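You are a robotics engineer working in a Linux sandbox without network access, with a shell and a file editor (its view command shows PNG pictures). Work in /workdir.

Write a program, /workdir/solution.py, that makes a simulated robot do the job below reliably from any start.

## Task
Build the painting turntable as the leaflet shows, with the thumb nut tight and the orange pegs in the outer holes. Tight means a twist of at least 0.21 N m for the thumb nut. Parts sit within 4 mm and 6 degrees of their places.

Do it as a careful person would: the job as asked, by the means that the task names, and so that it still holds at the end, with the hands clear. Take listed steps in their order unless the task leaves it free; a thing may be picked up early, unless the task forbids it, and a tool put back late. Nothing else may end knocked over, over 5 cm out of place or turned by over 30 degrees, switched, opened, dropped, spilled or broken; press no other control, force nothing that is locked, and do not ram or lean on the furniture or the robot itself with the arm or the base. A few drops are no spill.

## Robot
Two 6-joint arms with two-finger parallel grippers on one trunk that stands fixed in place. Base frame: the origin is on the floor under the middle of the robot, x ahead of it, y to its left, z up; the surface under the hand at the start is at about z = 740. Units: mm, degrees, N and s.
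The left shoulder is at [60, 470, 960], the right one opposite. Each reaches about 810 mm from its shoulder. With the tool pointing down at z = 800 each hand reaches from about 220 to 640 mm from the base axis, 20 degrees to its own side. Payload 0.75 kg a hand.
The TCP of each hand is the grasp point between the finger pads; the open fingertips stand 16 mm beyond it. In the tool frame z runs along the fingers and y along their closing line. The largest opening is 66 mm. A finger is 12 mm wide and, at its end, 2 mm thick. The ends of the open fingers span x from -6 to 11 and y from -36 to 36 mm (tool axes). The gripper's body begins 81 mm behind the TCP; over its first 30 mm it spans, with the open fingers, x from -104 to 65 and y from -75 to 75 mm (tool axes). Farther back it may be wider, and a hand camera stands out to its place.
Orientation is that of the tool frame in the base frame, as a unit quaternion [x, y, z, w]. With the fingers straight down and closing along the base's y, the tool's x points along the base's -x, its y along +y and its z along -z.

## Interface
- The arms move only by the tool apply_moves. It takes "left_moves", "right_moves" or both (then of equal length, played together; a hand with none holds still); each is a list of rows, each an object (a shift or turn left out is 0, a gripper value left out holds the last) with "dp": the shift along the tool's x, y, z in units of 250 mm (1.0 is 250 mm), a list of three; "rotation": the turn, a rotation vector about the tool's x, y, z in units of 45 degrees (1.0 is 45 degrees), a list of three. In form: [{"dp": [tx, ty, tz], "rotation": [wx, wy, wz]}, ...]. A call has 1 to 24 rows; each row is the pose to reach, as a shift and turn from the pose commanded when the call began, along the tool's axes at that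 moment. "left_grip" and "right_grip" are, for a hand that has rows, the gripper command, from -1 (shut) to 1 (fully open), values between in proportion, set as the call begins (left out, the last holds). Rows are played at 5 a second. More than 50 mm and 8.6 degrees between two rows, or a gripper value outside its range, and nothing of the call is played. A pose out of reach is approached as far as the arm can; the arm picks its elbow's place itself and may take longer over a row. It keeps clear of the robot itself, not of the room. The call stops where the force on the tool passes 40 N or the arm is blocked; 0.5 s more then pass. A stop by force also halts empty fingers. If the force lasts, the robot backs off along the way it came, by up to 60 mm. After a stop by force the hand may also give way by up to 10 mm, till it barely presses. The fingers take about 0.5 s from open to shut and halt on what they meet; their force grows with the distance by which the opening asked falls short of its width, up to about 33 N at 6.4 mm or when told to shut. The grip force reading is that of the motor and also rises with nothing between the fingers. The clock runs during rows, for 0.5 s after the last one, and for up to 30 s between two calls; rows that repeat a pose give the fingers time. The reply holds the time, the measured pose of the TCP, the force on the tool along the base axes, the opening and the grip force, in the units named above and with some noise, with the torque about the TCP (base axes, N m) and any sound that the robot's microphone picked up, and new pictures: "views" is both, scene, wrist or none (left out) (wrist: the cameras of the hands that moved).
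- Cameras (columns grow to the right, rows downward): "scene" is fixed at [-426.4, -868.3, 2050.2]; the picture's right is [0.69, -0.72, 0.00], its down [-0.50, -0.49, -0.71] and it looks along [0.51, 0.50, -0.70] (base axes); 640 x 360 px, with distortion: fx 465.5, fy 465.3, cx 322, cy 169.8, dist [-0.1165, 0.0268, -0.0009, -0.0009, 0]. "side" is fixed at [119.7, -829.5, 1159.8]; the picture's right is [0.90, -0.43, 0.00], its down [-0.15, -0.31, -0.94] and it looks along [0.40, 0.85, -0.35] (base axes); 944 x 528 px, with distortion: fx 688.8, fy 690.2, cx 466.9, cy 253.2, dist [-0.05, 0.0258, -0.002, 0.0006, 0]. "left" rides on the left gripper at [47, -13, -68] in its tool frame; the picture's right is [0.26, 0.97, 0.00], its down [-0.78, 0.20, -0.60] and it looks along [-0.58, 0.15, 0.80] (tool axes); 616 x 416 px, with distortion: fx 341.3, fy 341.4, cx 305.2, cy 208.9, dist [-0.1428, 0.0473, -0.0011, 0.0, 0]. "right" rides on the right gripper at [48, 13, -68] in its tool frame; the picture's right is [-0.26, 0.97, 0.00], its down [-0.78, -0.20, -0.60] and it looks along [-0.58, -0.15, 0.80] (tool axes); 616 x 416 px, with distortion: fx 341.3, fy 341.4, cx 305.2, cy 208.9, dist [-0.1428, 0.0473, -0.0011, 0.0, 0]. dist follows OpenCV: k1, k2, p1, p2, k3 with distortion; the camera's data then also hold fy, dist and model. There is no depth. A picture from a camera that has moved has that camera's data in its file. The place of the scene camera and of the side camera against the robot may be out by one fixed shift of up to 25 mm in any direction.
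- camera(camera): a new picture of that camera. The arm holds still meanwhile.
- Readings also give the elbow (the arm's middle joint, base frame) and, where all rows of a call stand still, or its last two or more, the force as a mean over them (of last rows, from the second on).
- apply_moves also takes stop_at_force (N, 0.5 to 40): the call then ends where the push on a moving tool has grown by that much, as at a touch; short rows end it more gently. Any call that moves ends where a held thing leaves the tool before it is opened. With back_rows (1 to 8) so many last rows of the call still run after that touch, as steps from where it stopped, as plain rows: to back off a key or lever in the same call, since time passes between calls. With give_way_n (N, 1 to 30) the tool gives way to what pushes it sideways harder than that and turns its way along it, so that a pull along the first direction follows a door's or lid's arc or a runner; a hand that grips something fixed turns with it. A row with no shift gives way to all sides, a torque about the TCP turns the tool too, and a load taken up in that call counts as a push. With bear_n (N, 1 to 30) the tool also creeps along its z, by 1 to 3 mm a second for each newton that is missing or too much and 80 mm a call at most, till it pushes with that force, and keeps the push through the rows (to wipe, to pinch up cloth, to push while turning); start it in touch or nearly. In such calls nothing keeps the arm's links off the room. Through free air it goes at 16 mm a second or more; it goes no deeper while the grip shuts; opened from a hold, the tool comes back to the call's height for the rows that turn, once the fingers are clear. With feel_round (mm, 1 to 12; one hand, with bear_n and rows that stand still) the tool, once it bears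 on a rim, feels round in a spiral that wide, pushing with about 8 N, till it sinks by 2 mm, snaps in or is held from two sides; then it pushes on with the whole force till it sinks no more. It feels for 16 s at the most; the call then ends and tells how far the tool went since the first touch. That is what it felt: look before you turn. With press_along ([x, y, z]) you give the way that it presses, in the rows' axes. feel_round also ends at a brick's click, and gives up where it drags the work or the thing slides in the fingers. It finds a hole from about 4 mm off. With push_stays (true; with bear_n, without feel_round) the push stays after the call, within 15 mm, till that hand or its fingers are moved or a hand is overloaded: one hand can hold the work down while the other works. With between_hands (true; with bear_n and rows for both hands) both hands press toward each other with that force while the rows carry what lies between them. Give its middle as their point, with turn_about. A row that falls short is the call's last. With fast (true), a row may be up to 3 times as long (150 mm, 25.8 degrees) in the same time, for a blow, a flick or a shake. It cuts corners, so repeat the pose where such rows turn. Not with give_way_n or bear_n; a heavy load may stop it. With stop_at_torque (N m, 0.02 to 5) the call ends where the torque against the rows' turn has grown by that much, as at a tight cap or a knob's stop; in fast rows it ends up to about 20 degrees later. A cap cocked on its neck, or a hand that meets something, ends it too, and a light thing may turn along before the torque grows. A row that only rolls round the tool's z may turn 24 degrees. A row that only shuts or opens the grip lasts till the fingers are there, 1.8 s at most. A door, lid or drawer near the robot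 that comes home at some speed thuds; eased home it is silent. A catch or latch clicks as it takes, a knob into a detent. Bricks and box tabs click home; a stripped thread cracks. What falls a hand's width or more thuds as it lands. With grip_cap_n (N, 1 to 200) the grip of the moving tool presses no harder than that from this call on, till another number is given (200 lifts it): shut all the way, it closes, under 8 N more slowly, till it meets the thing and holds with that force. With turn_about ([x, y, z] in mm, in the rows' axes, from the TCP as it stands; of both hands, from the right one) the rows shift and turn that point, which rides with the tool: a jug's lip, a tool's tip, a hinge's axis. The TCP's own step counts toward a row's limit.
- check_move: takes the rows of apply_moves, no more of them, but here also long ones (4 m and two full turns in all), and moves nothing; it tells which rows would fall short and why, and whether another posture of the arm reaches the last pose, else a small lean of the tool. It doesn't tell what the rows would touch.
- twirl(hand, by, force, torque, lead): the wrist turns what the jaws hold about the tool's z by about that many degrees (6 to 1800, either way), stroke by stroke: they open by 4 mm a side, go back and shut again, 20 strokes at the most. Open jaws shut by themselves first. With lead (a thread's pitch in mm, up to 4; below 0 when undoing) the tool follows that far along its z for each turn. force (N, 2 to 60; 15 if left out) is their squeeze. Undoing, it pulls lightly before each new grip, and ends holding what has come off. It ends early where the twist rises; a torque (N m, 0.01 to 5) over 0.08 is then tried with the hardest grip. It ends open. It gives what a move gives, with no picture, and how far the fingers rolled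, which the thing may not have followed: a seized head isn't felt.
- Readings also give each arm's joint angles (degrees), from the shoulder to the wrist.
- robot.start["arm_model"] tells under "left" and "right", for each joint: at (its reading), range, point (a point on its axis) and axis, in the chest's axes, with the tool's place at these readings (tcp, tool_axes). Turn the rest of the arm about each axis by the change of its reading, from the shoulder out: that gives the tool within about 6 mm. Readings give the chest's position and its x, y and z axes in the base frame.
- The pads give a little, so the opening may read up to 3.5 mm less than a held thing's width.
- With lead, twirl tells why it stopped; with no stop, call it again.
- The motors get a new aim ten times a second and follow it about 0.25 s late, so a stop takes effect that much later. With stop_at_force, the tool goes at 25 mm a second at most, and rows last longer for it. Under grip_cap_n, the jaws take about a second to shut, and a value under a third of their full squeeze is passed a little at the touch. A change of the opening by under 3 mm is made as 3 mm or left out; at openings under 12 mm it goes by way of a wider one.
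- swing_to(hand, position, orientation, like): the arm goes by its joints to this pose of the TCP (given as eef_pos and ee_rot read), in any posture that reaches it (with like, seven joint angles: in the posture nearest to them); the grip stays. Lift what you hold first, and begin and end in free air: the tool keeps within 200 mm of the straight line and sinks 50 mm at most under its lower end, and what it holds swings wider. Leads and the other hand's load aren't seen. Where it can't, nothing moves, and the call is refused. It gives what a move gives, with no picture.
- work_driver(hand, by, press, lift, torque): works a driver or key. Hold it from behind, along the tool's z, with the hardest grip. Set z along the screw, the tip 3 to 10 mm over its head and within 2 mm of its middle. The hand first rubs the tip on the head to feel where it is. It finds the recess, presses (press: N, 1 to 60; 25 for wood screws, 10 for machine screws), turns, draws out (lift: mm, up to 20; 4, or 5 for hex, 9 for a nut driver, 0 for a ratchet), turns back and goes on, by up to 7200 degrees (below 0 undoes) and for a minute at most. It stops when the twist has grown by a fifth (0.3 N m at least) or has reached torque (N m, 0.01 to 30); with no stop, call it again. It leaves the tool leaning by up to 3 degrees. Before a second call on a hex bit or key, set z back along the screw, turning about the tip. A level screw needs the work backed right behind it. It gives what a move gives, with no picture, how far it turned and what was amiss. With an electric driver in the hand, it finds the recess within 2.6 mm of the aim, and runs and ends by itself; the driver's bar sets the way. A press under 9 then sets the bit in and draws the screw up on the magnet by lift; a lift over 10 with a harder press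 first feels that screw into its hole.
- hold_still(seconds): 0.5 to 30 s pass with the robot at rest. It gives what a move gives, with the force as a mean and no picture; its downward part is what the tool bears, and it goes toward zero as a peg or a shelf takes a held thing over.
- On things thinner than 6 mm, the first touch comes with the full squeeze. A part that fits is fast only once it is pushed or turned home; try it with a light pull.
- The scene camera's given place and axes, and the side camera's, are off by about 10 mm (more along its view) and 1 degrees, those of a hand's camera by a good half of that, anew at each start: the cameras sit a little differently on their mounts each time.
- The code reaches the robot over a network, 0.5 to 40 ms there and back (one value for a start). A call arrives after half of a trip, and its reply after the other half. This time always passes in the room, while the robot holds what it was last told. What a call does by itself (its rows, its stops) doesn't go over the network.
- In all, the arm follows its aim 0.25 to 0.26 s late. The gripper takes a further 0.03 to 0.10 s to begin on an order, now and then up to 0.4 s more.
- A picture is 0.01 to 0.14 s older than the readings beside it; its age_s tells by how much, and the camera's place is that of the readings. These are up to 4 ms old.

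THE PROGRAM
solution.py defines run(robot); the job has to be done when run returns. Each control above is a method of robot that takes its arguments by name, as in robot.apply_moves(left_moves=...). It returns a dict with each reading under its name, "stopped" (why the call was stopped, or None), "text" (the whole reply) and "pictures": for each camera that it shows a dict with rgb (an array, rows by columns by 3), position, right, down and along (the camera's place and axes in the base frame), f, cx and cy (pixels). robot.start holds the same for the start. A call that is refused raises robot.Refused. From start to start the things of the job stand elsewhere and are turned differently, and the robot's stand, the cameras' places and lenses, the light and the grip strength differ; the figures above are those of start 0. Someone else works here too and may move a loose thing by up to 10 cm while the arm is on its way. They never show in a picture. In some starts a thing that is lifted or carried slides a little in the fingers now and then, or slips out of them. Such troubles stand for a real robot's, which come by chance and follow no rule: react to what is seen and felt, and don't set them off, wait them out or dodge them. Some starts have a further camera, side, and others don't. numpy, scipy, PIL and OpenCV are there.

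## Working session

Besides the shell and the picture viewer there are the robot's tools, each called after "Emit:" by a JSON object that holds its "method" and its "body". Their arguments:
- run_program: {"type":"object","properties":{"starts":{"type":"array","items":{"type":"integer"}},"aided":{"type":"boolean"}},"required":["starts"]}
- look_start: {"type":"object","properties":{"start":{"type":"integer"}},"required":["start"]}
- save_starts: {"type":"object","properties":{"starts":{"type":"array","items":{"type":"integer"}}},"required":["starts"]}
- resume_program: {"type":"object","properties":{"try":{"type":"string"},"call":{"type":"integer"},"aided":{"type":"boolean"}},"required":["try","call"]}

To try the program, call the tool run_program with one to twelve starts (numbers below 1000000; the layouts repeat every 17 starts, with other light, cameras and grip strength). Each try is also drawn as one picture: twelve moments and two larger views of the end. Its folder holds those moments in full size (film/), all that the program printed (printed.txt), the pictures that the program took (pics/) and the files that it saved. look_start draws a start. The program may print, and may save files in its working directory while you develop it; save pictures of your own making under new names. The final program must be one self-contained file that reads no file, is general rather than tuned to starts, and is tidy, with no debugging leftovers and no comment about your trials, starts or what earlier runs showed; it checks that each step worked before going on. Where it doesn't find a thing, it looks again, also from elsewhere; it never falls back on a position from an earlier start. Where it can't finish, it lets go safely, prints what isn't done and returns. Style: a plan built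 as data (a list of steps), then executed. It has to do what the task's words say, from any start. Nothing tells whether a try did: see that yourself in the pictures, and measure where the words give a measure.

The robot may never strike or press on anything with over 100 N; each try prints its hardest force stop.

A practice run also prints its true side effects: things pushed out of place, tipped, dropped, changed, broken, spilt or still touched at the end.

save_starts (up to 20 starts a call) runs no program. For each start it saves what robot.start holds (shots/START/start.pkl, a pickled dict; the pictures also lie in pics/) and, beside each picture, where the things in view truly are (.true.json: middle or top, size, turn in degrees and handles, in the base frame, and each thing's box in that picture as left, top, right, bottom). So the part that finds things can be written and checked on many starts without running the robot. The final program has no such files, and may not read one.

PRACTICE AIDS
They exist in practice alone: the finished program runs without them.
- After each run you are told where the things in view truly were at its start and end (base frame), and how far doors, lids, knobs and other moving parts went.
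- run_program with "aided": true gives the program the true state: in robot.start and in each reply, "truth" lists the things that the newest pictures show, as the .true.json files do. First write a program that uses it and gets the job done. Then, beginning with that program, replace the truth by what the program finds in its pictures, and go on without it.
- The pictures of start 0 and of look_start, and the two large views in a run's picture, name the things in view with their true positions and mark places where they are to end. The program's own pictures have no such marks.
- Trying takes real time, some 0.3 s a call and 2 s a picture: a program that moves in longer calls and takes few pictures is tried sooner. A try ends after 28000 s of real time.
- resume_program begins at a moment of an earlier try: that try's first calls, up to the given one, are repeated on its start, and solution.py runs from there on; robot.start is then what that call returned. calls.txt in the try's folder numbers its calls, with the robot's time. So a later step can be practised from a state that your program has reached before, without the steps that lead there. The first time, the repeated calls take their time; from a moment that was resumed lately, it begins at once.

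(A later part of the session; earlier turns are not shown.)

```bash
cd /workdir && for d in runs/060_*; do echo $d; sed -n '/step 3 /,/step 4 /p' $d/log.txt | grep ' work \|dragged\| hold ' | cut -c1-130; done; sed -n '/step 3 /,/step 4 /p' runs/060_start71/log.txt | grep ' drag ' | cut -c1-200
```

```text
runs/060_start59
  93   work [(559.7 19.8 767.7 y-0.1 l0.0) m0.86 s0.79 t1.00] was (559.7 19.1 767.6 y-0.1 l0.0)
  93 hold (554.4 17.3 790.0 y-155.1 l140.0)
  98       . r z790.0 e [-0.8 -1.  -1.6] r [-0.5  0.3 -0.3] dq [ 0.08  0.22 -0.36 -0.01  0.78  0.04] tr [ 0.2  0.1  0.1 -0.5 -0.6 
 100       . r z788.9 e [-0.1 -0.1  0.2] r [-0.2 -0.1 -0.2] dq [ 0.1   0.05 -0.1  -0.46  0.23  0.45] tr [ 0.7 -0.4 -0.6 -0.7 -0.1 
 101       . r z788.9 e [-0.2 -0.   0.2] r [-0.3  0.1 -0.2] dq [ 0.09  0.21 -0.57 -0.03  0.74  0.  ] tr [ 1.2 -1.2 -0.5 -1.8 -0.9 
 102       . r z788.9 e [6.9 0.6 0. ] r [-0.  -1.1 -0.1] dq [-0.21  1.12 -1.78 -1.17  0.03  0.38] tr [ 1.5 -3.5  1.2 -0.6 -0.4 -0.
 103       . r z788.9 e [ 8.4 -1.9 -0. ] r [ 0.1 -1.3 -0.4] dq [-0.4   0.79 -0.99 -1.94 -0.44  1.25] tr [ 1.9 -3.2  0.4  0.2  0.1 
 104       . r z788.9 e [10.7 -3.2  0.3] r [-0.  -1.1 -0.7] dq [-0.64  1.05 -1.73 -1.25  0.24  0.6 ] tr [ 2.6 -3.4  1.2 -0.3 -0.6 
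 105       . r z788.9 e [ 9.8 -3.7  0.4] r [ 0.1 -1.1 -0.6] dq [-0.66  0.64 -0.88 -1.51 -0.3   0.92] tr [ 3.1 -3.   0.3  0.2 -0.  
 106       . r z788.9 e [ 8.  -3.2  0.5] r [ 0.4 -0.8 -0.6] dq [-0.6   0.41 -0.52 -1.15 -0.43  0.99] tr [ 3.6 -2.7 -0.   0.   0.1 
 107       . r z788.9 e [ 6.2 -0.9  0.6] r [ 0.4 -0.5 -0.6] dq [-0.38  0.56 -0.98 -0.58  0.04  0.66] tr [ 3.8 -2.9  0.5 -0.4 -0.4 
 108       . r z788.9 e [3.7 1.2 0.8] r [ 0.4 -0.7 -0.8] dq [ 0.04  0.54 -0.86 -1.5   0.18  1.86] tr [ 3.7 -2.8  0.4  0.7 -0.5 -1.
 109       . r z788.9 e [1.7 2.9 0.7] r [ 0.2 -0.8  0.1] dq [ 0.19  0.42 -0.59 -1.42 -0.17  1.12] tr [ 3.6 -2.7  0.1  0.6 -0.2 -1.
 110       . r z788.9 e [-0.2  4.7  1. ] r [ 0.2 -0.8  0.2] dq [ 0.44  0.43 -0.67 -1.43 -0.02  1.24] tr [ 3.3 -2.7  0.2  0.6 -0.3 
 111       . r z788.9 e [-0.   5.   0.8] r [ 0.2 -0.7  0.3] dq [ 0.38  0.49 -0.81 -1.02 -0.02  0.77] tr [ 3.2 -2.7  0.4  0.1 -0.2 
 112       . r z788.9 e [-0.8  4.9  0.8] r [ 0.1 -0.5  0.5] dq [ 0.37  0.41 -0.76 -0.49  0.05  0.11] tr [ 3.1 -2.6  0.4 -0.5 -0.3 
 113       . r z788.9 e [-0.5  4.9  0.9] r [ 0.  -0.5  0.5] dq [ 0.36  0.45 -0.88 -0.41  0.16 -0.01] tr [ 2.9 -2.7  0.5 -0.6 -0.3 
 114       . r z788.9 e [-0.6  4.4  0.9] r [-0.  -0.6  0.8] dq [ 0.29  0.28 -0.52 -0.52 -0.19 -0.2 ] tr [ 2.8 -2.5  0.2 -0.6  0.  
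 115       . r z788.9 e [0.3 3.8 0.9] r [ 0.1 -0.8  0.7] dq [ 0.22  0.26 -0.34 -1.17 -0.39  0.51] tr [ 2.7 -2.4  0.   0.1  0.3 -0.
 116       . r z788.9 e [0.8 3.9 1. ] r [ 0.2 -0.7  0.5] dq [ 0.22  0.36 -0.57 -1.12 -0.17  0.62] tr [ 2.6 -2.5  0.3 -0.   0.1 -0.
 117       . r z788.9 e [1.3 3.6 1.2] r [ 0.1 -0.8  0.3] dq [ 0.21  0.41 -0.73 -1.05  0.1   0.58] tr [ 2.5 -2.6  0.4 -0.1 -0.1 -0.
 118       . r z788.9 e [1.6 2.9 1.1] r [ 0.2 -0.7  0.2] dq [ 0.14  0.32 -0.55 -1.12  0.01  0.78] tr [ 2.6 -2.4  0.3 -0.  -0.  -0.
 119       . r z788.9 e [2.3 2.8 1.3] r [ 0.2 -0.8  0.2] dq [ 0.1   0.36 -0.59 -1.39  0.03  0.95] tr [ 2.6 -2.5  0.4  0.3 -0.  -0.
 120       . r z788.9 e [2.5 2.6 1.1] r [ 0.1 -0.9  0.1] dq [ 0.12  0.38 -0.55 -1.71  0.07  1.25] tr [ 2.6 -2.5  0.3  0.6 -0.  -1.
 121       . r z788.9 e [1.8 1.8 1.6] r [ 0.1 -0.7  0.1] dq [ 0.1   0.17 -0.34 -1.25  0.12  0.84] tr [ 2.7 -2.3  0.1  0.2  0.2 -0.
 122       . r z788.9 e [2.4 1.5 1.4] r [-0.  -0.7 -0.1] dq [ 0.07  0.27 -0.54 -1.01  0.38  0.66] tr [ 2.7 -2.3  0.4 -0.  -0.1 -0.
 123       . r z788.9 e [3.6 0.9 1.3] r [-0.  -0.8 -0.2] dq [-0.03  0.31 -0.54 -1.27  0.38  0.91] tr [ 2.9 -2.4  0.4  0.3 -0.1 -0.
 124       . r z788.9 e [2.9 0.4 1.4] r [-0.1 -0.8 -0.4] dq [ 0.08  0.27 -0.49 -1.28  0.68  1.15] tr [ 2.9 -2.3  0.3  0.4 -0.4 -1.
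 125       . r z788.9 e [2.2 1.2 1.3] r [-0.1 -0.6 -0.3] dq [ 0.08  0.29 -0.66 -0.51  0.66  0.38] tr [ 3.1 -2.3  0.5 -0.4 -0.3 -0.
 126       . r z788.9 e [2.5 1.1 1.5] r [ 0.  -0.6 -0.4] dq [ 0.07  0.27 -0.58 -0.8   0.6   0.77] tr [ 3.2 -2.3  0.5 -0.  -0.3 -0.
 127       . r z788.9 e [1.8 1.3 1.7] r [-0.1 -0.6 -0.6] dq [ 0.2   0.29 -0.69 -0.62  0.93  0.72] tr [ 3.1 -2.3  0.6 -0.2 -0.6 -0.
 128       . r z788.9 e [0.9 1.5 1.8] r [-0.1 -0.6 -0.6] dq [ 0.31  0.25 -0.64 -0.65  0.99  0.83] tr [ 3.1 -2.3  0.5 -0.1 -0.7 -0.
 129       . r z788.9 e [0.4 1.6 1.9] r [-0.1 -0.6 -0.6] dq [ 0.37  0.22 -0.6  -0.66  1.03  0.89] tr [ 3.  -2.2  0.5 -0.1 -0.7 -0.
 130       . r z788.9 e [-0.3  1.5  1.7] r [-0.1 -0.6 -0.6] dq [ 0.44  0.2  -0.52 -0.76  1.04  1.05] tr [ 3.  -2.2  0.4  0.1 -0.7 
 131       . r z790.5 e [-0.4 -0.5 -0.1] r [-0.1 -0.3 -0. ] dq [ 0.12 -0.03  0.21 -0.71  0.12  0.7 ] tr [ 0.  -0.3 -0.2  0.2  0.1 
 131 dragged (382.6 26.8 767.6 y-0.6 l0.0)
 133       . r z799.1 e [ 0.2 -0.5 -2.6] r [-0.3 -0.1  0.4] dq [-0.06  0.27  0.04 -0.23 -0.18 -0.22] tr [ 0.2 -1.3  0.2 -0.2  0.5 
 138   work [(384.3 27.0 767.4 y-9.7 l0.0) m0.90 s0.72 t1.00] was (382.6 26.8 767.6 y-0.6 l0.0)
 138 hold (384.5 27.3 789.8 y-124.7 l168.0)
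 144       . r z789.8 e [ 0.5 -0.1  0.5] r [ 0.1  0.3 -0.2] dq [-0.15  0.06 -0.24  0.34  0.26 -0.09] tr [ 0.5  0.5  0.4 -0.2 -0.1 
 146       . r z788.7 e [-0.1  0.   0. ] r [0.  0.1 0.2] dq [-0.05  0.01 -0.03  0.22  0.05 -0.31] tr [ 1.  -0.1 -0.1  0.4 -0.   0.
 147       . r z788.7 e [-0.1  0.1  0.1] r [0.2 0.2 0. ] dq [-0.08 -0.03  0.04  0.33 -0.03 -0.23] tr [ 1.6 -0.6 -0.6  0.8 -0.1  0.
 148       . r z788.7 e [-0.2  0.   0.1] r [0.  0.3 0. ] dq [-0.07  0.08 -0.21  0.28  0.27 -0.2 ] tr [ 1.6 -0.7 -0.3  0.9 -0.3  0.
 149       . r z788.7 e [ 6.1 -2.1  0.2] r [ 0.3  0.3 -0.1] dq [-0.78  0.26 -0.54  0.6   0.19 -0.96] tr [ 2.3 -2.3  0.   0.5 -0.3 
 150       . r z788.7 e [12.4 -4.4  0.2] r [ 0.4  0.  -0.8] dq [-1.37  0.37 -0.72  0.44 -0.01 -0.78] tr [ 3.2 -2.4  0.2  0.9 -0.1 
 151       . r z788.7 e [5.3 0.1 0.4] r [ 0.6  0.2 -0.6] dq [-0.61  0.35 -0.73  0.57  0.02 -0.24] tr [ 3.  -2.4  0.2  1.2 -0.1  0.
 152       . r z788.7 e [3.6 1.1 0.5] r [ 0.8  0.5 -0.3] dq [-0.55  0.28 -0.59  0.99 -0.09 -0.63] tr [ 3.2 -2.3  0.1  1.   0.1  0.
 153       . r z788.7 e [3.9 0.7 0.7] r [ 0.7  0.5 -0.6] dq [-0.57  0.23 -0.53  0.95 -0.08 -0.37] tr [ 3.3 -2.2  0.   1.1  0.1  0.
 154       . r z788.7 e [4.3 0.4 0.8] r [ 0.8  0.6 -0.5] dq [-0.7   0.24 -0.58  1.17  0.01 -0.7 ] tr [ 3.6 -2.2  0.1  1.  -0.   0.
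 155       . r z788.7 e [0.2 2.7 1.3] r [ 0.7  0.7 -0.5] dq [-0.2   0.21 -0.64  1.03  0.14 -0.13] tr [ 3.2 -2.2  0.2  1.3 -0.1  0.
 156       . r z788.7 e [2.1 2.1 1. ] r [ 0.9  0.5 -0.6] dq [-0.38  0.13 -0.39  1.   -0.27 -0.18] tr [ 3.4 -2.1 -0.1  1.3  0.3  0.
 157       . r z788.7 e [1.4 2.3 1.1] r [ 0.9  0.7 -0.3] dq [-0.38  0.13 -0.42  1.21 -0.2  -0.53] tr [ 3.4 -2.1 -0.   1.1  0.2  0.
 158       . r z788.7 e [-7.4  6.3  1.3] r [0.9 0.8 0.3] dq [ 0.55  0.02 -0.26  1.25 -0.2  -0.29] tr [ 2.5 -2.  -0.2  1.   0.3  0.
 159       . r z788.7 e [-7.7  6.4  1.3] r [1.  0.8 0.3] dq [ 0.55 -0.03 -0.14  1.36 -0.33 -0.35] tr [ 2.1 -1.9 -0.3  0.6  0.4  0.
 160       . r z788.7 e [-8.1  6.   1.2] r [0.8 0.6 0.3] dq [ 0.66 -0.1  -0.    1.02 -0.35 -0.06] tr [ 1.5 -1.9 -0.4  0.5  0.4  0.
 161       . r z789.9 e [-0.4 -0.2  0. ] r [-0.  -0.   0.2] dq [ 0.02 -0.08  0.17  0.01 -0.09 -0.14] tr [ 0.2 -0.1 -0.2  0.1  0.3 
 161 dragged (326.5 51.1 767.6 y-9.4 l0.0)
 163       . r z798.0 e [-1.2 -0.9 -4.6] r [-0.3  0.4  0. ] dq [-0.    0.45 -0.    0.23 -0.01 -0.15] tr [ 0.2 -1.3 -0.3 -0.1  0.3 
 168   work [(326.1 50.6 767.6 y-7.4 l0.0) m0.88 s0.67 t1.00] was (326.5 51.1 767.6 y-9.4 l0.0)
runs/060_start60
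  94   work [(557.0 19.7 767.8 y0.0 l0.0) m0.86 s0.82 t1.00] was (557.3 19.7 768.1 y0.0 l0.0)
  94 hold (552.5 17.5 790.7 y-155.0 l144.0)
  99       . r z790.7 e [-0.3  1.3  1.2] r [-0.1 -0.3  0.2] dq [ 0.14 -0.   -0.14 -0.27  0.03  0.06] tr [ 0.3  1.  -1.   0.9  0.1 
 101       . r z790.7 e [0.  0.1 0. ] r [-0.1 -0.  -0.2] dq [ 0.05  0.09 -0.2  -0.17  0.2   0.22] tr [ 0.9  0.2 -1.4  0.3 -0.4 -0.
 102       . r z790.7 e [0.6 0.7 0.3] r [-0.  -0.5 -0.2] dq [ 0.17  0.12 -0.1  -0.93 -0.14  0.83] tr [ 1.2 -0.5 -1.9  0.5 -0.3 -0.
 103       . r z790.7 e [ 5.9 -0.1  0.5] r [ 0.2 -1.2 -0.2] dq [-0.16  0.56 -0.71 -1.45 -0.62  0.91] tr [ 1.5 -2.3 -0.8  1.   0.2 
 104       . r z790.7 e [ 8.7 -2.   0.7] r [ 0.2 -1.4 -0.5] dq [-0.42  0.64 -0.85 -1.65 -0.63  1.1 ] tr [ 2.  -2.4 -0.6  1.2  0.2 
 105       . r z790.7 e [ 9.7 -3.7  0.8] r [ 0.1 -1.1 -0.9] dq [-0.56  0.67 -1.03 -1.55 -0.15  1.17] tr [ 2.6 -2.4 -0.4  1.3 -0.2 
 106       . r z790.7 e [ 9.1 -4.   0.8] r [ 0.1 -1.  -0.8] dq [-0.58  0.5  -0.74 -1.44 -0.19  1.1 ] tr [ 3.1 -2.2 -0.7  1.5 -0.2 
 107       . r z790.7 e [ 7.5 -2.7  0.9] r [ 0.2 -0.8 -0.5] dq [-0.52  0.36 -0.54 -0.93 -0.37  0.58] tr [ 3.6 -2.1 -0.9  1.2 -0.  
 108       . r z790.7 e [ 5.7 -1.1  1. ] r [ 0.6 -0.7 -1. ] dq [-0.25  0.34 -0.48 -1.39 -0.3   1.87] tr [ 3.7 -2.  -0.9  1.9 -0.1 
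 109       . r z790.7 e [3.2 1.2 1.2] r [ 0.2 -0.9 -0.3] dq [ 0.07  0.35 -0.56 -1.49 -0.11  1.34] tr [ 3.6 -2.  -0.8  2.  -0.3 -1.
 110       . r z790.7 e [1.1 3.4 1.1] r [ 0.2 -0.9 -0.2] dq [ 0.36  0.41 -0.64 -1.67 -0.02  1.6 ] tr [ 3.4 -2.1 -0.7  2.2 -0.4 -1.
 111       . r z790.7 e [0.6 4.2 1.3] r [ 0.4 -0.9  0. ] dq [ 0.37  0.33 -0.49 -1.5  -0.31  1.44] tr [ 3.4 -2.  -0.8  2.  -0.  -1.
 112       . r z790.7 e [0.1 4.3 1.2] r [ 0.3 -0.7  0.2] dq [ 0.34  0.3  -0.52 -1.07 -0.23  0.94] tr [ 3.3 -1.9 -0.8  1.5 -0.1 -0.
 113       . r z790.7 e [0.9 4.1 1.2] r [ 0.2 -0.8  0.3] dq [ 0.28  0.39 -0.68 -1.03 -0.15  0.68] tr [ 3.2 -2.  -0.6  1.5 -0.1 -0.
 114       . r z790.7 e [0.4 3.9 1.5] r [ 0.1 -0.7  0.2] dq [ 0.33  0.32 -0.66 -0.98  0.08  0.77] tr [ 3.  -1.9 -0.6  1.4 -0.3 -0.
 115       . r z790.7 e [0.8 3.6 1.7] r [ 0.2 -0.8  0.3] dq [ 0.28  0.23 -0.44 -1.27 -0.18  0.87] tr [ 3.  -1.8 -0.8  1.6 -0.  -0.
 116       . r z790.7 e [1.5 3.4 1.4] r [ 0.3 -0.9  0.5] dq [ 0.18  0.22 -0.27 -1.46 -0.56  0.9 ] tr [ 3.  -1.8 -0.9  1.8  0.4 -0.
 117       . r z790.7 e [2.8 3.  1.4] r [ 0.3 -1.1  0.1] dq [ 0.16  0.35 -0.48 -1.95 -0.29  1.52] tr [ 3.  -1.9 -0.7  2.3  0.1 -1.
 118       . r z790.7 e [1.6 2.4 1.6] r [ 0.2 -1.2 -0. ] dq [ 0.32  0.2  -0.19 -2.43 -0.11  2.14] tr [ 2.8 -1.7 -1.   2.7 -0.  -1.
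 119       . r z790.7 e [2.5 2.1 1.6] r [ 0.3 -1.3 -0.1] dq [ 0.24  0.22 -0.16 -2.75 -0.21  2.48] tr [ 2.9 -1.7 -1.   3.1  0.1 -2.
 120       . r z790.7 e [3.7 1.7 1.6] r [ 0.2 -1.2 -0.4] dq [ 0.13  0.35 -0.46 -2.44  0.07  2.27] tr [ 3.1 -1.9 -0.7  2.8 -0.2 -2.
 121       . r z790.7 e [3.2 1.7 1.7] r [ 0.1 -1.  -0.5] dq [ 0.17  0.36 -0.63 -1.94  0.4   1.93] tr [ 3.2 -1.9 -0.5  2.3 -0.5 -1.
 122       . r z790.7 e [3.4 1.1 1.9] r [ 0.1 -1.2 -0.6] dq [ 0.18  0.29 -0.44 -2.4   0.42  2.44] tr [ 3.2 -1.8 -0.6  2.9 -0.5 -2.
 123       . r z790.7 e [3.2 1.7 1.9] r [ 0.2 -1.  -0.5] dq [ 0.13  0.31 -0.58 -1.77  0.36  1.75] tr [ 3.4 -1.8 -0.5  2.3 -0.4 -1.
 124       . r z790.7 e [2.9 1.8 2. ] r [ 0.2 -0.8 -0.3] dq [ 0.11  0.27 -0.6  -1.42  0.38  1.34] tr [ 3.5 -1.7 -0.5  2.  -0.4 -1.
 125       . r z790.7 e [3.  2.  1.9] r [ 0.1 -1.  -0.3] dq [ 0.17  0.31 -0.57 -1.86  0.41  1.73] tr [ 3.5 -1.7 -0.5  2.5 -0.5 -1.
 126       . r z790.7 e [2.2 1.8 2.1] r [ 0.2 -1.1 -0.3] dq [ 0.23  0.19 -0.35 -2.03  0.36  1.97] tr [ 3.6 -1.6 -0.7  2.7 -0.4 -1.
 127       . r z790.7 e [1.8 1.8 2.2] r [ 0.2 -1.1 -0.5] dq [ 0.31  0.19 -0.39 -2.05  0.56  2.13] tr [ 3.5 -1.6 -0.6  2.8 -0.4 -1.
 128       . r z790.7 e [1.3 1.8 2.2] r [ 0.1 -1.  -0.5] dq [ 0.34  0.16 -0.37 -1.82  0.59  1.95] tr [ 3.6 -1.6 -0.6  2.6 -0.4 -1.
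 129       . r z790.7 e [0.8 1.7 2.3] r [ 0.1 -1.  -0.5] dq [ 0.38  0.1  -0.27 -1.89  0.59  2.06] tr [ 3.5 -1.5 -0.7  2.7 -0.4 -1.
 130       . r z790.7 e [0.5 1.7 2.3] r [ 0.2 -1.  -0.6] dq [ 0.43  0.09 -0.24 -1.95  0.64  2.27] tr [ 3.5 -1.5 -0.7  2.8 -0.4 -2.
 131       . r z792.9 e [-0.  -0.2 -0.2] r [ 0.2 -0.4 -0.5] dq [ 0.2   0.07  0.17 -1.35  0.16  1.77] tr [ 0.1  0.2 -1.1  2.   0.  
 131 dragged (388.0 21.5 768.1 y-0.5 l0.0)
 133       . r z800.6 e [ 1.6 -0.6 -4.1] r [-0.4 -0.5 -0.1] dq [ 0.03  0.67 -0.21 -1.28  0.1   1.01] tr [ 0.3 -1.1 -0.7  2.   0.2 
 138   work [(390.5 22.5 768.1 y-9.3 l0.0) m0.90 s0.79 t1.00] was (388.0 21.5 768.1 y-0.5 l0.0)
 138 hold (390.7 22.9 790.3 y-124.3 l168.0)
 143       . r z790.3 e [-0.   0.5  0. ] r [0.1 0.1 0.1] dq [-0.03  0.03 -0.06  0.2  -0.05 -0.21] tr [ 0.2  0.9 -1.   1.2  0.4 -0.
 145       . r z789.8 e [-0.1 -0.   0.1] r [-0.3  0.2 -0.1] dq [-0.    0.26 -0.58  0.03  0.69  0.07] tr [ 0.7  0.1 -1.3  1.8 -0.2 
 146       . r z789.8 e [-0.3  0.   0.2] r [-0.1  0.3  0.1] dq [-0.07  0.16 -0.4   0.33  0.51 -0.31] tr [ 1.3 -0.3 -1.8  2.  -0.1 
 147       . r z789.8 e [-0.2  1.5  0.1] r [0.2 0.4 0.1] dq [-0.05  0.3  -0.62  0.51  0.4  -0.38] tr [ 1.3 -0.5 -1.6  1.9 -0.  -0.
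 148       . r z789.8 e [5.9 0.6 0.3] r [ 0.6  0.1 -0.3] dq [-0.63  0.46 -0.9   0.63 -0.02 -0.6 ] tr [ 1.8 -2.  -0.8  1.6  0.2  0.
 149       . r z789.8 e [ 9.5 -0.8  0.5] r [ 0.7 -0.1 -0.9] dq [-0.93  0.48 -0.94  0.38 -0.19 -0.14] tr [ 2.3 -2.1 -0.7  2.   0.4 
 150       . r z789.8 e [ 9.7 -1.8  0.6] r [ 0.6  0.1 -1. ] dq [-1.06  0.39 -0.82  0.54 -0.06 -0.28] tr [ 2.9 -2.  -0.8  2.1  0.3 
 151       . r z789.8 e [ 9.3 -1.5  0.6] r [ 0.7  0.1 -1. ] dq [-1.01  0.36 -0.74  0.54 -0.14 -0.26] tr [ 3.2 -1.9 -0.9  2.5  0.4 
 152       . r z789.8 e [6.5 0.1 0.7] r [ 0.8  0.1 -1.2] dq [-0.71  0.2  -0.45  0.56 -0.39  0.25] tr [ 3.3 -1.7 -1.2  2.8  0.7 -0.
 153       . r z789.8 e [2.4 2.5 0.9] r [ 0.7  0.4 -0.8] dq [-0.29  0.35 -0.82  0.69  0.09  0.23] tr [ 3.2 -1.9 -0.8  2.8  0.2 -0.
 154       . r z789.8 e [0.3 3.8 1. ] r [ 0.7  0.6 -0.7] dq [-0.12  0.4  -0.97  0.93  0.28  0.15] tr [ 3.1 -1.9 -0.6  2.6  0.1 -0.
 155       . r z789.8 e [1.4 3.1 0.9] r [ 0.9  0.5 -0.6] dq [-0.26  0.19 -0.49  0.97 -0.28 -0.07] tr [ 3.1 -1.7 -1.1  2.6  0.6 -0.
 156       . r z789.8 e [2.4 2.6 1.2] r [ 0.9  0.4 -0.7] dq [-0.34  0.2  -0.55  0.86 -0.21 -0.  ] tr [ 3.2 -1.7 -1.   2.6  0.6 -0.
 157       . r z789.8 e [0.6 2.6 1.2] r [ 1.   0.5 -0.6] dq [-0.22 -0.01 -0.15  0.97 -0.46 -0.06] tr [ 3.1 -1.5 -1.4  2.5  0.8 -0.
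 158       . r z789.8 e [0.4 2.6 1.3] r [ 0.9  0.4 -0.7] dq [-0.15 -0.01 -0.17  0.81 -0.4   0.21] tr [ 3.  -1.5 -1.4  2.7  0.8 -0.
 159       . r z789.8 e [-0.1  2.6  1.3] r [ 0.9  0.4 -0.7] dq [-0.1  -0.06 -0.07  0.8  -0.44  0.26] tr [ 2.9 -1.4 -1.4  2.6  0.9 
 160       . r z791.1 e [-0.2 -0.3 -0.1] r [-0.1  0.1  0.2] dq [-0.03 -0.01  0.02  0.11  0.08 -0.24] tr [ 0.1  0.3 -1.3  1.3  0.3 
 160 dragged (334.2 32.7 768.1 y-10.0 l0.0)
 162       . r z798.9 e [-0.7 -1.7 -6.4] r [-0.5  0.2  0.1] dq [ 0.01  0.63  0.03 -0.07 -0.09 -0.03] tr [ 0.1 -1.1 -1.6  1.4  0.6 
 167   work [(334.2 32.6 767.8 y-7.2 l0.0) m0.88 s0.77 t1.00] was (334.2 32.7 768.1 y-10.0 l0.0)
runs/060_start61
  71   work [(560.3 23.1 767.9 y0.2 l0.0) m0.89 s0.80 t1.00] was (560.3 23.1 768.2 y0.2 l0.0)
  71 hold (555.0 20.6 790.5 y-154.8 l140.0)
  76       . r z790.5 e [-0.6 -1.  -2.5] r [-0.5  0.4  0.1] dq [-0.02  0.34 -0.47  0.46  0.66 -0.69] tr [ 0.6 -0.2  0.5  0.3 -1.  
  78       . r z789.0 e [-0.1  0.1 -0. ] r [-0.1  0.1 -0. ] dq [ 0.03  0.11 -0.28  0.11  0.31 -0.15] tr [ 1.1 -0.7 -0.1  0.2 -0.7 
  79       . r z789.0 e [-2.1  2.3 -0.2] r [-0.4 -0.1  0.4] dq [ 0.32  0.18 -0.34 -0.18  0.34 -0.18] tr [ 1.3 -1.4 -0.5 -0.1 -1.  
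  80       . r z789.0 e [ 4.9  2.2 -0.2] r [ 0.  -1.1  0.3] dq [-0.05  0.99 -1.49 -1.03 -0.24  0.15] tr [ 1.6 -3.6  1.2  0.6 -0.6 
< truncated lines 127-474 >
...1.1] r [ 0.4  0.3 -0.1] dq [-0.22 -0.09 -0.01  0.57 -0.11 -0.39] tr [ 1.6 -1.1  0.2  1.  -0.5 -0.
 140       . r z790.3 e [0.8 0.5 1.1] r [ 0.4  0.3 -0.1] dq [-0.22 -0.09 -0.03  0.56 -0.09 -0.32] tr [ 1.6 -1.1  0.2  1.  -0.5 -0.
 141       . r z791.4 e [ 0.1 -0.2 -0.1] r [0. 0. 0.] dq [-0.02 -0.02  0.05  0.01 -0.04 -0.03] tr [ 0.1 -0.7  1.1  0.7 -0.4 -0.7] 
 141 dragged (329.2 40.5 767.6 y-3.5 l0.0)
 143       . r z799.4 e [-0.1 -1.8 -4.9] r [-0.6  0.1  0.1] dq [-0.01  0.56 -0.17 -0.21  0.23 -0.02] tr [ 0.1 -2.   1.1  0.9 -0.6 
 148   work [(329.1 41.0 767.5 y-3.1 l0.0) m0.82 s0.81 t1.00] was (329.2 40.5 767.6 y-3.5 l0.0)
runs/060_start75
 120   work [(560.6 20.2 768.7 y-0.3 l0.0) m0.87 s0.82 t1.00] was (560.3 20.0 769.0 y-0.2 l0.0)
 120 hold (554.1 18.3 791.0 y-163.3 l136.0)
 125       . r z791.0 e [0.8 0.8 1. ] r [ 0.3  0.  -0.2] dq [-0.02  0.15 -0.47  0.24  0.14  0.01] tr [ 0.3  0.3  0.4 -1.  -0.6  0.
 127       . r z792.5 e [0.  0.1 0.2] r [-0.3 -0.2 -0.2] dq [ 0.13  0.21 -0.41 -0.35  0.5   0.23] tr [ 0.6 -0.4 -0.1 -1.4 -0.9  0.
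 128       . r z792.5 e [-1.9  3.2  0.1] r [-0.4 -0.6  0.2] dq [ 0.49  0.38 -0.57 -0.92  0.44  0.49] tr [ 0.8 -1.2 -0.4 -2.  -1.1 
 129       . r z792.5 e [4.  5.9 0.3] r [ 0.  -1.7  0.8] dq [ 0.24  1.32 -1.89 -1.87 -0.37  0.55] tr [ 1.  -3.6  1.5 -1.  -0.4  0.
 130       . r z792.5 e [7.  3.3 0.2] r [-0.1 -1.7  0.4] dq [-0.05  1.43 -2.09 -1.89 -0.15  0.47] tr [ 1.3 -3.7  1.7 -1.  -0.6  0.
 131       . r z792.5 e [9.  0.6 0.4] r [-0.1 -1.7  0.3] dq [-0.36  1.16 -1.58 -2.12 -0.41  0.66] tr [ 1.7 -3.4  1.2 -0.7 -0.3  0.
 132       . r z792.5 e [10.1 -1.8  0.3] r [-0.1 -1.5 -0.1] dq [-0.55  1.01 -1.34 -2.04 -0.24  0.83] tr [ 2.2 -3.2  1.  -0.6 -0.4 
 133       . r z792.5 e [10.6 -2.6  0.2] r [-0.2 -1.2 -0.1] dq [-0.71  0.98 -1.46 -1.25 -0.09  0.04] tr [ 2.9 -3.1  1.1 -1.2 -0.6 
 134       . r z792.5 e [ 9.4 -2.8  0.2] r [ 0.1 -1.3 -0. ] dq [-0.68  0.58 -0.52 -2.09 -0.7   1.11] tr [ 3.4 -2.7  0.2 -0.1  0.  
 135       . r z792.5 e [ 8.3 -0.7  0.4] r [-0.  -1.3  0. ] dq [-0.44  0.8  -1.04 -1.87 -0.23  0.82] tr [ 3.6 -2.9  0.8 -0.1 -0.5 
 136       . r z792.5 e [5.9 1.1 0.4] r [ 0.  -1.1  0.3] dq [-0.26  0.68 -0.89 -1.53 -0.33  0.57] tr [ 3.8 -2.8  0.6 -0.3 -0.4  0.
 137       . r z792.5 e [2.9 3.  0.6] r [ 0.1 -1.2  0.6] dq [ 0.06  0.5  -0.48 -2.03 -0.47  1.18] tr [ 3.7 -2.6  0.3  0.3 -0.2 -0.
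 138       . r z792.5 e [0.8 4.5 0.1] r [ 0.1 -1.1  0.7] dq [ 0.31  0.57 -0.58 -1.87 -0.26  1.12] tr [ 3.5 -2.7  0.4  0.2 -0.4 -0.
 139       . r z792.5 e [-0.5  5.8  0.6] r [ 0.1 -1.2  0.8] dq [ 0.48  0.53 -0.57 -1.93 -0.22  1.19] tr [ 3.2 -2.6  0.4  0.2 -0.4 
 140       . r z792.5 e [-0.8  5.6  0.5] r [ 0.  -1.   0.9] dq [ 0.46  0.48 -0.54 -1.63 -0.21  0.83] tr [ 3.  -2.5  0.4 -0.1 -0.4 
 141       . r z792.5 e [-1.   5.7  0.5] r [ 0.  -1.   1.1] dq [ 0.43  0.41 -0.4  -1.71 -0.4   0.75] tr [ 2.9 -2.4  0.3 -0.  -0.1 
 142       . r z792.5 e [-0.9  5.6  0.7] r [ 0.  -0.8  1. ] dq [ 0.38  0.42 -0.59 -1.05 -0.26  0.21] tr [ 2.7 -2.4  0.5 -0.7 -0.  
 143       . r z792.5 e [-1.2  5.   0.6] r [ 0.  -0.8  1. ] dq [ 0.39  0.32 -0.36 -1.23 -0.28  0.43] tr [ 2.5 -2.3  0.3 -0.5  0.1 
 144       . r z792.5 e [-1.1  3.8  0.4] r [-0.2 -0.8  1. ] dq [ 0.34  0.21 -0.07 -1.52 -0.31  0.54] tr [ 2.4 -2.2  0.  -0.2  0.1 
 145       . r z792.5 e [0.8 3.4 0.3] r [-0.2 -0.7  0.8] dq [ 0.16  0.41 -0.58 -0.87 -0.07 -0.09] tr [ 2.4 -2.4  0.6 -0.8 -0.1  1.
 146       . r z792.5 e [-0.1  3.3  0.6] r [-0.2 -0.8  0.7] dq [ 0.28  0.31 -0.36 -1.18  0.02  0.3 ] tr [ 2.3 -2.3  0.4 -0.5 -0.1 
 147       . r z792.5 e [-0.2  2.8  0.6] r [-0.2 -0.8  0.7] dq [ 0.27  0.24 -0.21 -1.28  0.02  0.41] tr [ 2.2 -2.2  0.2 -0.4 -0.1 
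 148       . r z792.5 e [1.1 2.6 0.8] r [-0.1 -1.   0.8] dq [ 0.15  0.27 -0.19 -1.64 -0.13  0.66] tr [ 2.3 -2.2  0.2  0.   0.1  0.
 149       . r z792.5 e [1.1 2.1 0.7] r [-0.1 -1.   0.8] dq [ 0.13  0.22 -0.06 -1.74 -0.13  0.76] tr [ 2.3 -2.1  0.1  0.2  0.1  0.
 150       . r z792.5 e [1.1 1.9 0.5] r [-0.1 -0.9  0.6] dq [ 0.13  0.24 -0.1  -1.62 -0.04  0.77] tr [ 2.3 -2.1  0.2  0.1  0.1  0.
 151       . r z792.5 e [2.3 1.3 0.6] r [-0.2 -1.1  0.6] dq [ 0.04  0.29 -0.15 -1.82  0.06  0.79] tr [ 2.4 -2.2  0.3  0.4 -0.   0.
 152       . r z792.5 e [0.2 1.4 0.8] r [-0.2 -1.1  0.5] dq [ 0.29  0.18  0.06 -1.85  0.28  1.13] tr [ 2.2 -2.1  0.1  0.4 -0.2 -0.
 153       . r z792.5 e [2.  1.1 0.8] r [-0.2 -1.1  0.6] dq [ 0.05  0.2   0.02 -1.91  0.01  0.93] tr [ 2.5 -2.1  0.1  0.5  0.  -0.
 154       . r z792.5 e [1.1 1.3 0.9] r [-0.1 -1.1  0.7] dq [ 0.13  0.11  0.2  -2.06 -0.07  1.19] tr [ 2.5 -2.  -0.   0.8  0.1 -0.
 155       . r z792.5 e [0.1 1.2 0.9] r [-0.2 -0.9  0.6] dq [ 0.23  0.08  0.16 -1.65  0.09  0.88] tr [ 2.4 -1.9 -0.   0.4 -0.   0.
 156       . r z792.5 e [-0.1  1.1  0.6] r [-0.2 -0.9  0.6] dq [ 0.25  0.09  0.21 -1.72  0.08  0.98] tr [ 2.4 -1.9 -0.   0.5 -0.  
 157       . r z792.9 e [-0.3  0.  -0. ] r [-0. -0. -0.] dq [ 0.03 -0.02  0.04 -0.02  0.02  0.05] tr [ 0.1 -0.2  0.1 -0.7 -0.3  0.
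 157 dragged (387.4 22.8 769.0 y0.3 l0.0)
 159       . r z801.7 e [ 1.5  0.9 -0.1] r [ 0.  -0.5  0.1] dq [-0.    0.26 -0.2  -0.86  0.05  0.55] tr [ 0.1 -1.2  0.6  0.2 -0.3 
 164   work [(388.3 23.4 768.6 y4.6 l0.0) m0.84 s0.83 t1.00] was (387.4 22.8 769.0 y0.3 l0.0)
 164 hold (388.5 23.7 791.1 y-118.4 l168.0)
 169       . r z791.1 e [-0.4  0.5  0.1] r [ 0.  -0.1  0. ] dq [ 0.09 -0.03  0.05 -0.11 -0.1   0.13] tr [ 0.2  0.7  0.7  0.4 -0.5 
 171       . r z790.0 e [-0.  0.  0.] r [0.  0.2 0.1] dq [-0.06  0.04 -0.1   0.21  0.12 -0.26] tr [ 0.7  0.1  0.   0.4 -0.7  0.2] 
 172       . r z790.0 e [-0.   0.1  0.1] r [0.  0.2 0. ] dq [-0.05  0.05 -0.13  0.2   0.13 -0.14] tr [ 1.2 -0.5 -0.3  0.8 -0.8  0.
 173       . r z790.0 e [-0.2  4.2  0.1] r [ 0.6  0.1 -0.1] dq [ 0.11  0.41 -0.76  0.46 -0.11 -0.  ] tr [ 0.8 -2.3  0.9  0.7 -0.6 
 174       . r z790.0 e [-2.3  6.2  0.3] r [0.8 0.1 0.4] dq [ 0.33  0.33 -0.61  0.66 -0.38 -0.38] tr [ 0.4 -2.2  0.7  0.4 -0.3  0.
 175       . r z790.0 e [1.  3.3 0. ] r [0.6 0.1 0.1] dq [-0.05  0.38 -0.68  0.51 -0.15 -0.42] tr [ 0.8 -2.2  0.8  0.2 -0.5  0.5] 
 176       . r z790.0 e [4.9 1.2 0.3] r [ 0.7 -0.  -0.1] dq [-0.49  0.35 -0.67  0.52 -0.23 -0.58] tr [ 1.2 -2.2  0.8  0.2 -0.4  0.
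 177       . r z790.0 e [ 7.9 -0.8  0.1] r [ 0.6 -0.1 -0.6] dq [-0.8   0.33 -0.59  0.33 -0.33 -0.37] tr [ 1.7 -2.1  0.8  0.5 -0.2 
 178       . r z790.0 e [ 8.8 -2.6  0.4] r [ 0.3 -0.2 -1. ] dq [-0.87  0.26 -0.55 -0.06 -0.03  0.2 ] tr [ 2.1 -2.1  0.8  1.1 -0.5 
 179       . r z790.0 e [ 8.5 -3.1  0.4] r [ 0.6  0.  -0.9] dq [-1.04 -0.    0.    0.51 -0.52 -0.43] tr [ 2.6 -1.8  0.2  0.8  0.  
 180       . r z790.0 e [ 8.1 -1.5  0.5] r [ 0.6  0.2 -1.1] dq [-0.92  0.25 -0.54  0.49 -0.12 -0.03] tr [ 2.9 -2.   0.8  1.2 -0.4 
 181       . r z790.0 e [ 5.2 -0.9  0.4] r [ 0.7  0.1 -0.8] dq [-0.65 -0.02  0.05  0.5  -0.57 -0.11] tr [ 3.  -1.7  0.2  1.4  0.1 
 182       . r z790.0 e [3.  0.9 0.6] r [ 0.7  0.5 -0.6] dq [-0.49  0.15 -0.36  0.94 -0.13 -0.36] tr [ 3.1 -1.9  0.6  1.1 -0.3  0.
 183       . r z790.0 e [-0.6  2.7  0.8] r [ 0.6  0.5 -0.1] dq [-0.09  0.15 -0.44  0.96  0.06 -0.48] tr [ 2.8 -1.9  0.7  1.2 -0.5 
 184       . r z790.0 e [-1.1  2.6  0.9] r [ 0.7  0.6 -0.1] dq [-0.09  0.06 -0.26  1.09 -0.09 -0.55] tr [ 2.7 -1.8  0.6  1.  -0.4 
 185       . r z790.0 e [-1.7  2.6  0.9] r [ 0.7  0.6 -0.1] dq [-0.03 -0.   -0.16  1.08 -0.13 -0.48] tr [ 2.6 -1.7  0.5  1.  -0.3 
 186       . r z790.0 e [-2.   2.6  0.9] r [ 0.7  0.6 -0.1] dq [ 0.   -0.03 -0.1   1.07 -0.16 -0.45] tr [ 2.4 -1.7  0.4  0.9 -0.3 
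 187       . r z791.0 e [-0.1 -0.  -0. ] r [-0.  -0.2 -0. ] dq [ 0.07 -0.03  0.07 -0.23 -0.08  0.21] tr [ 0.1 -0.   0.4  0.4 -0.4 
 187 dragged (327.6 17.7 769.0 y4.5 l0.0)
 189       . r z798.9 e [-1.4 -2.9 -5.9] r [-0.7  0.4 -0. ] dq [ 0.    0.51  0.16 -0.06  0.16  0.07] tr [ 0.1 -1.3  0.1  0.3 -0.5 
 194   work [(327.8 17.5 768.4 y5.2 l0.0) m0.85 s0.80 t1.00] was (327.6 17.7 769.0 y4.5 l0.0)
  81     drag (558.5 -35.6 768.3 y-0.7 l0.0) [-6.23 -1.35  0.  ] [-1.87  0.02  0.  ] [ 1.  -3.5  1.9  0.4 -1.   0. ] [16.2 14.5 -8.6] 9.70 (558.5 -35.6 769.0 y-0.7 l1.1)
  82     drag (552.5 -38.0 768.3 y-1.0 l0.0) [-7.08  1.05  0.  ] [-2.3   0.08  0.  ] [ 1.3 -3.2  1.4  0.9 -0.8 -0.4] [15.9 12.5 -9.4] 9.70 (552.5 -38.0 768.8 y-1.0 l1.2)
  83     drag (546.6 -39.0 768.3 y-1.0 l0.0) [-8.12  2.03  0.  ] [-2.78  0.2   0.  ] [ 1.9 -3.2  1.5  0.5 -0.9  0.2] [15.4 11.6 -9.6] 9.70 (546.6 -39.0 769.1 y-1.0 l1.0)
  84     drag (538.7 -39.8 768.3 y-1.0 l0.0) [-7.05  2.85  0.  ] [-3.21  0.37  0.  ] [ 2.2 -2.9  1.   0.9 -0.7 -0. ] [14.6  9.2 -8.4] 9.70 (538.7 -39.8 769.1 y-1.0 l0.9)
  85     drag (531.9 -39.2 768.3 y-1.3 l0.0) [-7.14  2.24  0.  ] [-3.63  0.51  0.  ] [ 2.5 -3.   1.4  1.1 -1.1 -0.3] [13.6  7.5 -9.4] 9.70 (531.9 -39.2 769.4 y-1.3 l0.8)
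  86     drag (522.6 -37.7 768.3 y-1.0 l0.0) [-4.65  0.8   0.  ] [-3.91  0.55  0.  ] [ 2.7 -2.9  1.2  0.8 -1.1  0.1] [12.8  8.1 -9. ] 9.70 (522.6 -37.7 769.3 y-1.0 l0.5)
  87     drag (513.5 -36.2 768.3 y-1.2 l0.0) [-2.43 -0.75  0.  ] [-4.06  0.51  0.  ] [ 2.5 -2.8  1.2  1.4 -1.3 -0.7] [12.   7.4 -7.6] 9.70 (513.5 -36.2 769.4 y-1.2 l0.6)
  88     drag (506.0 -35.5 768.3 y-0.7 l0.0) [-1.84 -1.39  0.  ] [-4.17  0.43  0.  ] [ 2.6 -2.8  1.2  0.8 -1.2  0.2] [13.   8.  -8.4] 9.70 (506.0 -35.5 769.6 y-0.7 l0.4)
  89     drag (497.4 -34.3 768.3 y-0.6 l0.0) [-0.1  -2.67  0.  ] [-4.17  0.27  0.  ] [ 2.4 -2.7  1.2  0.8 -1.2  0.1] [11.5  8.  -8.9] 9.70 (497.4 -34.3 769.5 y-0.6 l0.3)
  90     drag (490.4 -33.9 768.3 y-0.6 l0.0) [ 0.12 -3.06  0.  ] [-4.17  0.08  0.  ] [ 2.3 -2.7  1.1  1.1 -1.1 -0.1] [12.8  7.2 -9.2] 9.70 (490.4 -33.9 769.7 y-0.6 l0.5)
  91     drag (483.6 -33.9 768.3 y-0.3 l0.0) [ 0.03 -2.98  0.  ] [-4.17 -0.1   0.  ] [ 2.2 -2.5  0.8  0.9 -0.7  0.1] [11.3  8.2 -8.7] 9.70 (483.6 -33.9 769.9 y-0.3 l0.5)
  92     drag (476.6 -34.0 768.3 y-0.3 l0.0) [ 0.13 -2.9   0.  ] [-4.16 -0.27  0.  ] [ 2.1 -2.5  0.8  1.1 -0.7 -0.1] [12.5  7.6 -8.5] 9.70 (476.6 -34.0 770.0 y-0.3 l0.6)
  93     drag (470.4 -34.5 768.3 y-0.4 l0.0) [-0.54 -2.4   0.  ] [-4.19 -0.41  0.  ] [ 2.  -2.5  0.7  1.4 -0.6 -0.3] [11.6  8.3 -8.2] 9.70 (470.4 -34.5 770.0 y-0.4 l0.8)
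  94     drag (463.9 -34.8 768.3 y-0.4 l0.0) [-0.82 -2.11  0.  ] [-4.24 -0.54  0.  ] [ 1.9 -2.4  0.6  1.7 -0.5 -0.7] [11.1  7.6 -8.4] 9.70 (463.9 -34.8 770.0 y-0.4 l0.9)
  95     drag (457.8 -34.8 768.3 y-0.2 l0.0) [-1.62 -2.15  0.  ] [-4.34 -0.67  0.  ] [ 2.1 -2.5  1.1  0.6 -0.7  0.6] [10.2  7.2 -9.5] 9.70 (457.8 -34.8 770.0 y-0.2 l0.5)
  96     drag (450.5 -35.7 768.3 y-0.3 l0.0) [-1.22 -1.26  0.  ] [-4.41 -0.75  0.  ] [ 2.1 -2.4  1.   0.7 -0.9  0.4] [11.1  7.9 -8.7] 9.70 (450.5 -35.7 770.1 y-0.3 l0.4)
  97     drag (444.3 -36.0 768.3 y-0.5 l0.0) [-1.9 -0.9  0. ] [-4.52 -0.8   0.  ] [ 2.2 -2.4  1.1  0.9 -0.9  0.3] [10.6  7.6 -8.8] 9.70 (444.3 -36.0 770.3 y-0.5 l0.5)
  98     drag (436.5 -36.5 768.3 y-0.6 l0.0) [-0.95 -0.46  0.  ] [-4.58 -0.83  0.  ] [ 2.1 -2.3  0.8  1.3 -0.9 -0.3] [ 8.9  7.7 -8.3] 9.70 (436.5 -36.5 770.2 y-0.6 l0.6)
  99     drag (430.5 -36.8 768.3 y-0.8 l0.0) [-1.82 -0.1   0.  ] [-4.69 -0.83  0.  ] [ 2.1 -2.3  0.8  1.7 -0.8 -0.7] [10.8  8.  -8.6] 9.70 (430.5 -36.8 770.3 y-0.8 l0.7)
 100     drag (423.8 -36.7 768.3 y-0.6 l0.0) [-1.92 -0.18  0.  ] [-4.8  -0.84  0.  ] [ 2.2 -2.3  0.9  1.5 -0.9 -0.3] [ 9.7  7.6 -8.6] 9.70 (423.8 -36.7 770.3 y-0.6 l0.7)
 101     drag (417.0 -37.0 768.3 y-0.6 l0.0) [-2.03  0.04  0.  ] [-4.93 -0.84  0.  ] [ 2.3 -2.3  0.9  1.4 -0.9 -0.2] [ 9.3  7.  -8.4] 9.70 (417.0 -37.0 770.3 y-0.6 l0.6)
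 102     drag (411.7 -36.3 768.3 y-0.7 l0.0) [-3.06  1.65  0.  ] [-5.11 -0.74  0.  ] [ 2.6 -2.2  0.7  1.6 -0.6 -0.3] [10.3  5.7 -8. ] 9.70 (411.7 -36.3 770.3 y-0.7 l0.7)
 103     drag (406.5 -34.2 768.3 y-1.0 l0.0) [-4.2   1.85  0.  ] [-5.36 -0.63  0.  ] [ 2.9 -2.2  0.8  1.7 -0.8 -0.4] [ 9.3  5.8 -8.5] 9.70 (406.5 -34.2 770.7 y-1.0 l0.7)
 104     drag (399.5 -32.0 768.3 y-0.7 l0.0) [-3.61  1.93  0.  ] [-5.58 -0.52  0.  ] [ 3.2 -2.1  0.6  1.3 -0.5  0.2] [ 9.4  4.4 -7.9] 9.70 (399.5 -32.0 770.8 y-0.7 l0.5)
 105     drag (392.7 -29.0 768.3 y-0.8 l0.0) [-3.11  1.2   0.  ] [-5.77 -0.44  0.  ] [ 3.2 -2.1  0.7  1.6 -0.7 -0.1] [10.   3.3 -6.7] 9.90 (392.7 -29.0 770.8 y-0.8 l0.5)
 106     drag (384.5 -25.7 768.3 y-0.8 l0.0) [-1.25  0.14  0.  ] [-5.84 -0.44  0.  ] [ 3.1 -2.1  0.7  1.9 -0.8 -0.5] [ 7.8  4.2 -9.1] 9.90 (384.5 -25.7 770.8 y-0.8 l0.6)
 107     drag (381.7 -24.4 768.3 y-0.7 l0.0) [ 1.46 -1.1   0.  ] [-5.75 -0.5   0.  ] [ 2.8 -2.1  0.6  2.  -0.9 -0.9] [ 9.4  2.9 -6.1] 9.70 (381.7 -24.4 770.8 y-0.7 l0.6)
 108     drag (381.3 -24.3 768.3 y-0.7 l0.0) [ 1.95 -1.21  0.  ] [-5.64 -0.57  0.  ] [ 2.7 -2.1  0.6  2.  -0.9 -1. ] [  8.    4.7 -10.6] 9.70 (381.3 -24.3 770.8 y-0.7 l0.6)
 109     drag (380.5 -24.2 768.3 y-0.6 l0.0) [ 2.7  -1.27  0.  ] [-5.47 -0.65  0.  ] [ 2.7 -2.   0.5  1.5 -0.8 -0.5] [ 8.9  2.  -7. ] 9.70 (380.5 -24.2 770.6 y-0.6 l0.4)
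 126     drag (382.0 -24.5 768.3 y4.4 l0.0) [ 0.17 -0.2   0.  ] [-1.46  0.26  0.  ] [ 1.1 -0.9 -0.1  1.7 -0.5 -0.2] [-1.9 -6.9 -5.3] 9.90 (382.0 -24.5 768.5 y4.4 l0.3)
 127     drag (381.9 -24.4 768.3 y3.8 l0.0) [-6.39  0.88  0.  ] [-1.85  0.31  0.  ] [ 1.7 -2.5  0.7  1.5 -0.3  0. ] [ 9.5  8.4 -9.9] 9.90 (381.9 -24.4 768.7 y3.8 l0.5)
 128     drag (377.8 -24.4 768.3 y3.4 l0.0) [-8.83  2.07  0.  ] [-2.38  0.44  0.  ] [ 2.2 -2.5  0.7  1.8 -0.2 -0.1] [10.7  6.1 -9.1] 9.90 (377.8 -24.4 768.8 y3.4 l0.6)
 129     drag (368.8 -21.5 768.3 y3.5 l0.0) [-6.47  0.44  0.  ] [-2.77  0.46  0.  ] [ 2.3 -2.7  1.3  2.1 -1.  -0.4] [  7.4   3.9 -10.8] 9.90 (368.8 -21.5 769.2 y3.5 l0.4)
 130     drag (360.2 -19.9 768.3 y3.5 l0.0) [-4.47  0.04  0.  ] [-3.03  0.47  0.  ] [ 2.4 -2.4  0.8  1.9 -0.6 -0.2] [10.3  6.  -7.8] 9.90 (360.2 -19.9 769.2 y3.5 l0.6)
 131     drag (352.5 -17.6 768.3 y3.6 l0.0) [-3.41 -1.09  0.  ] [-3.24  0.4   0.  ] [ 2.5 -2.4  0.8  1.9 -0.4 -0.1] [  8.8   5.  -11.9] 9.90 (352.5 -17.6 769.2 y3.6 l0.8)
 132     drag (344.5 -15.7 768.3 y3.6 l0.0) [-2.02 -1.71  0.  ] [-3.36  0.3   0.  ] [ 2.4 -2.4  0.8  2.1 -0.4 -0.3] [ 9.7  6.1 -9.1] 9.90 (344.5 -15.7 769.4 y3.6 l0.8)
 133     drag (338.2 -14.3 768.3 y3.6 l0.0) [-2.34 -1.93  0.  ] [-3.5   0.18  0.  ] [ 2.4 -2.3  0.8  2.2 -0.4 -0.5] [ 7.6  3.8 -9.5] 9.90 (338.2 -14.3 769.8 y3.6 l0.7)
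 134     drag (330.5 -12.8 768.3 y3.9 l0.0) [-1.24 -2.2   0.  ] [-3.58  0.05  0.  ] [ 2.4 -2.2  0.7  2.1 -0.4 -0.2] [10.5  7.3 -7.5] 9.90 (330.5 -12.8 769.9 y3.9 l0.8)
 135     drag (330.1 -12.8 768.3 y3.8 l0.0) [-0.85 -2.21  0.  ] [-3.63 -0.08  0.  ] [ 2.4 -2.2  0.7  2.1 -0.3 -0.3] [ 9.4  4.1 -5.6] 9.90 (330.1 -12.8 769.9 y3.8 l0.8)
 136     drag (329.8 -12.9 768.3 y3.9 l0.0) [-0.56 -2.11  0.  ] [-3.66 -0.21  0.  ] [ 2.3 -2.2  0.6  2.1 -0.3 -0.3] [ 9.2  5.6 -8.3] 9.90 (329.8 -12.9 769.8 y3.9 l0.8)
 137     drag (329.3 -12.9 768.3 y3.9 l0.0) [-0.04 -2.05  0.  ] [-3.66 -0.33  0.  ] [ 2.2 -2.2  0.7  2.1 -0.5 -0.4] [  7.9   5.9 -10. ] 9.90 (329.3 -12.9 769.9 y3.9 l0.7)
```

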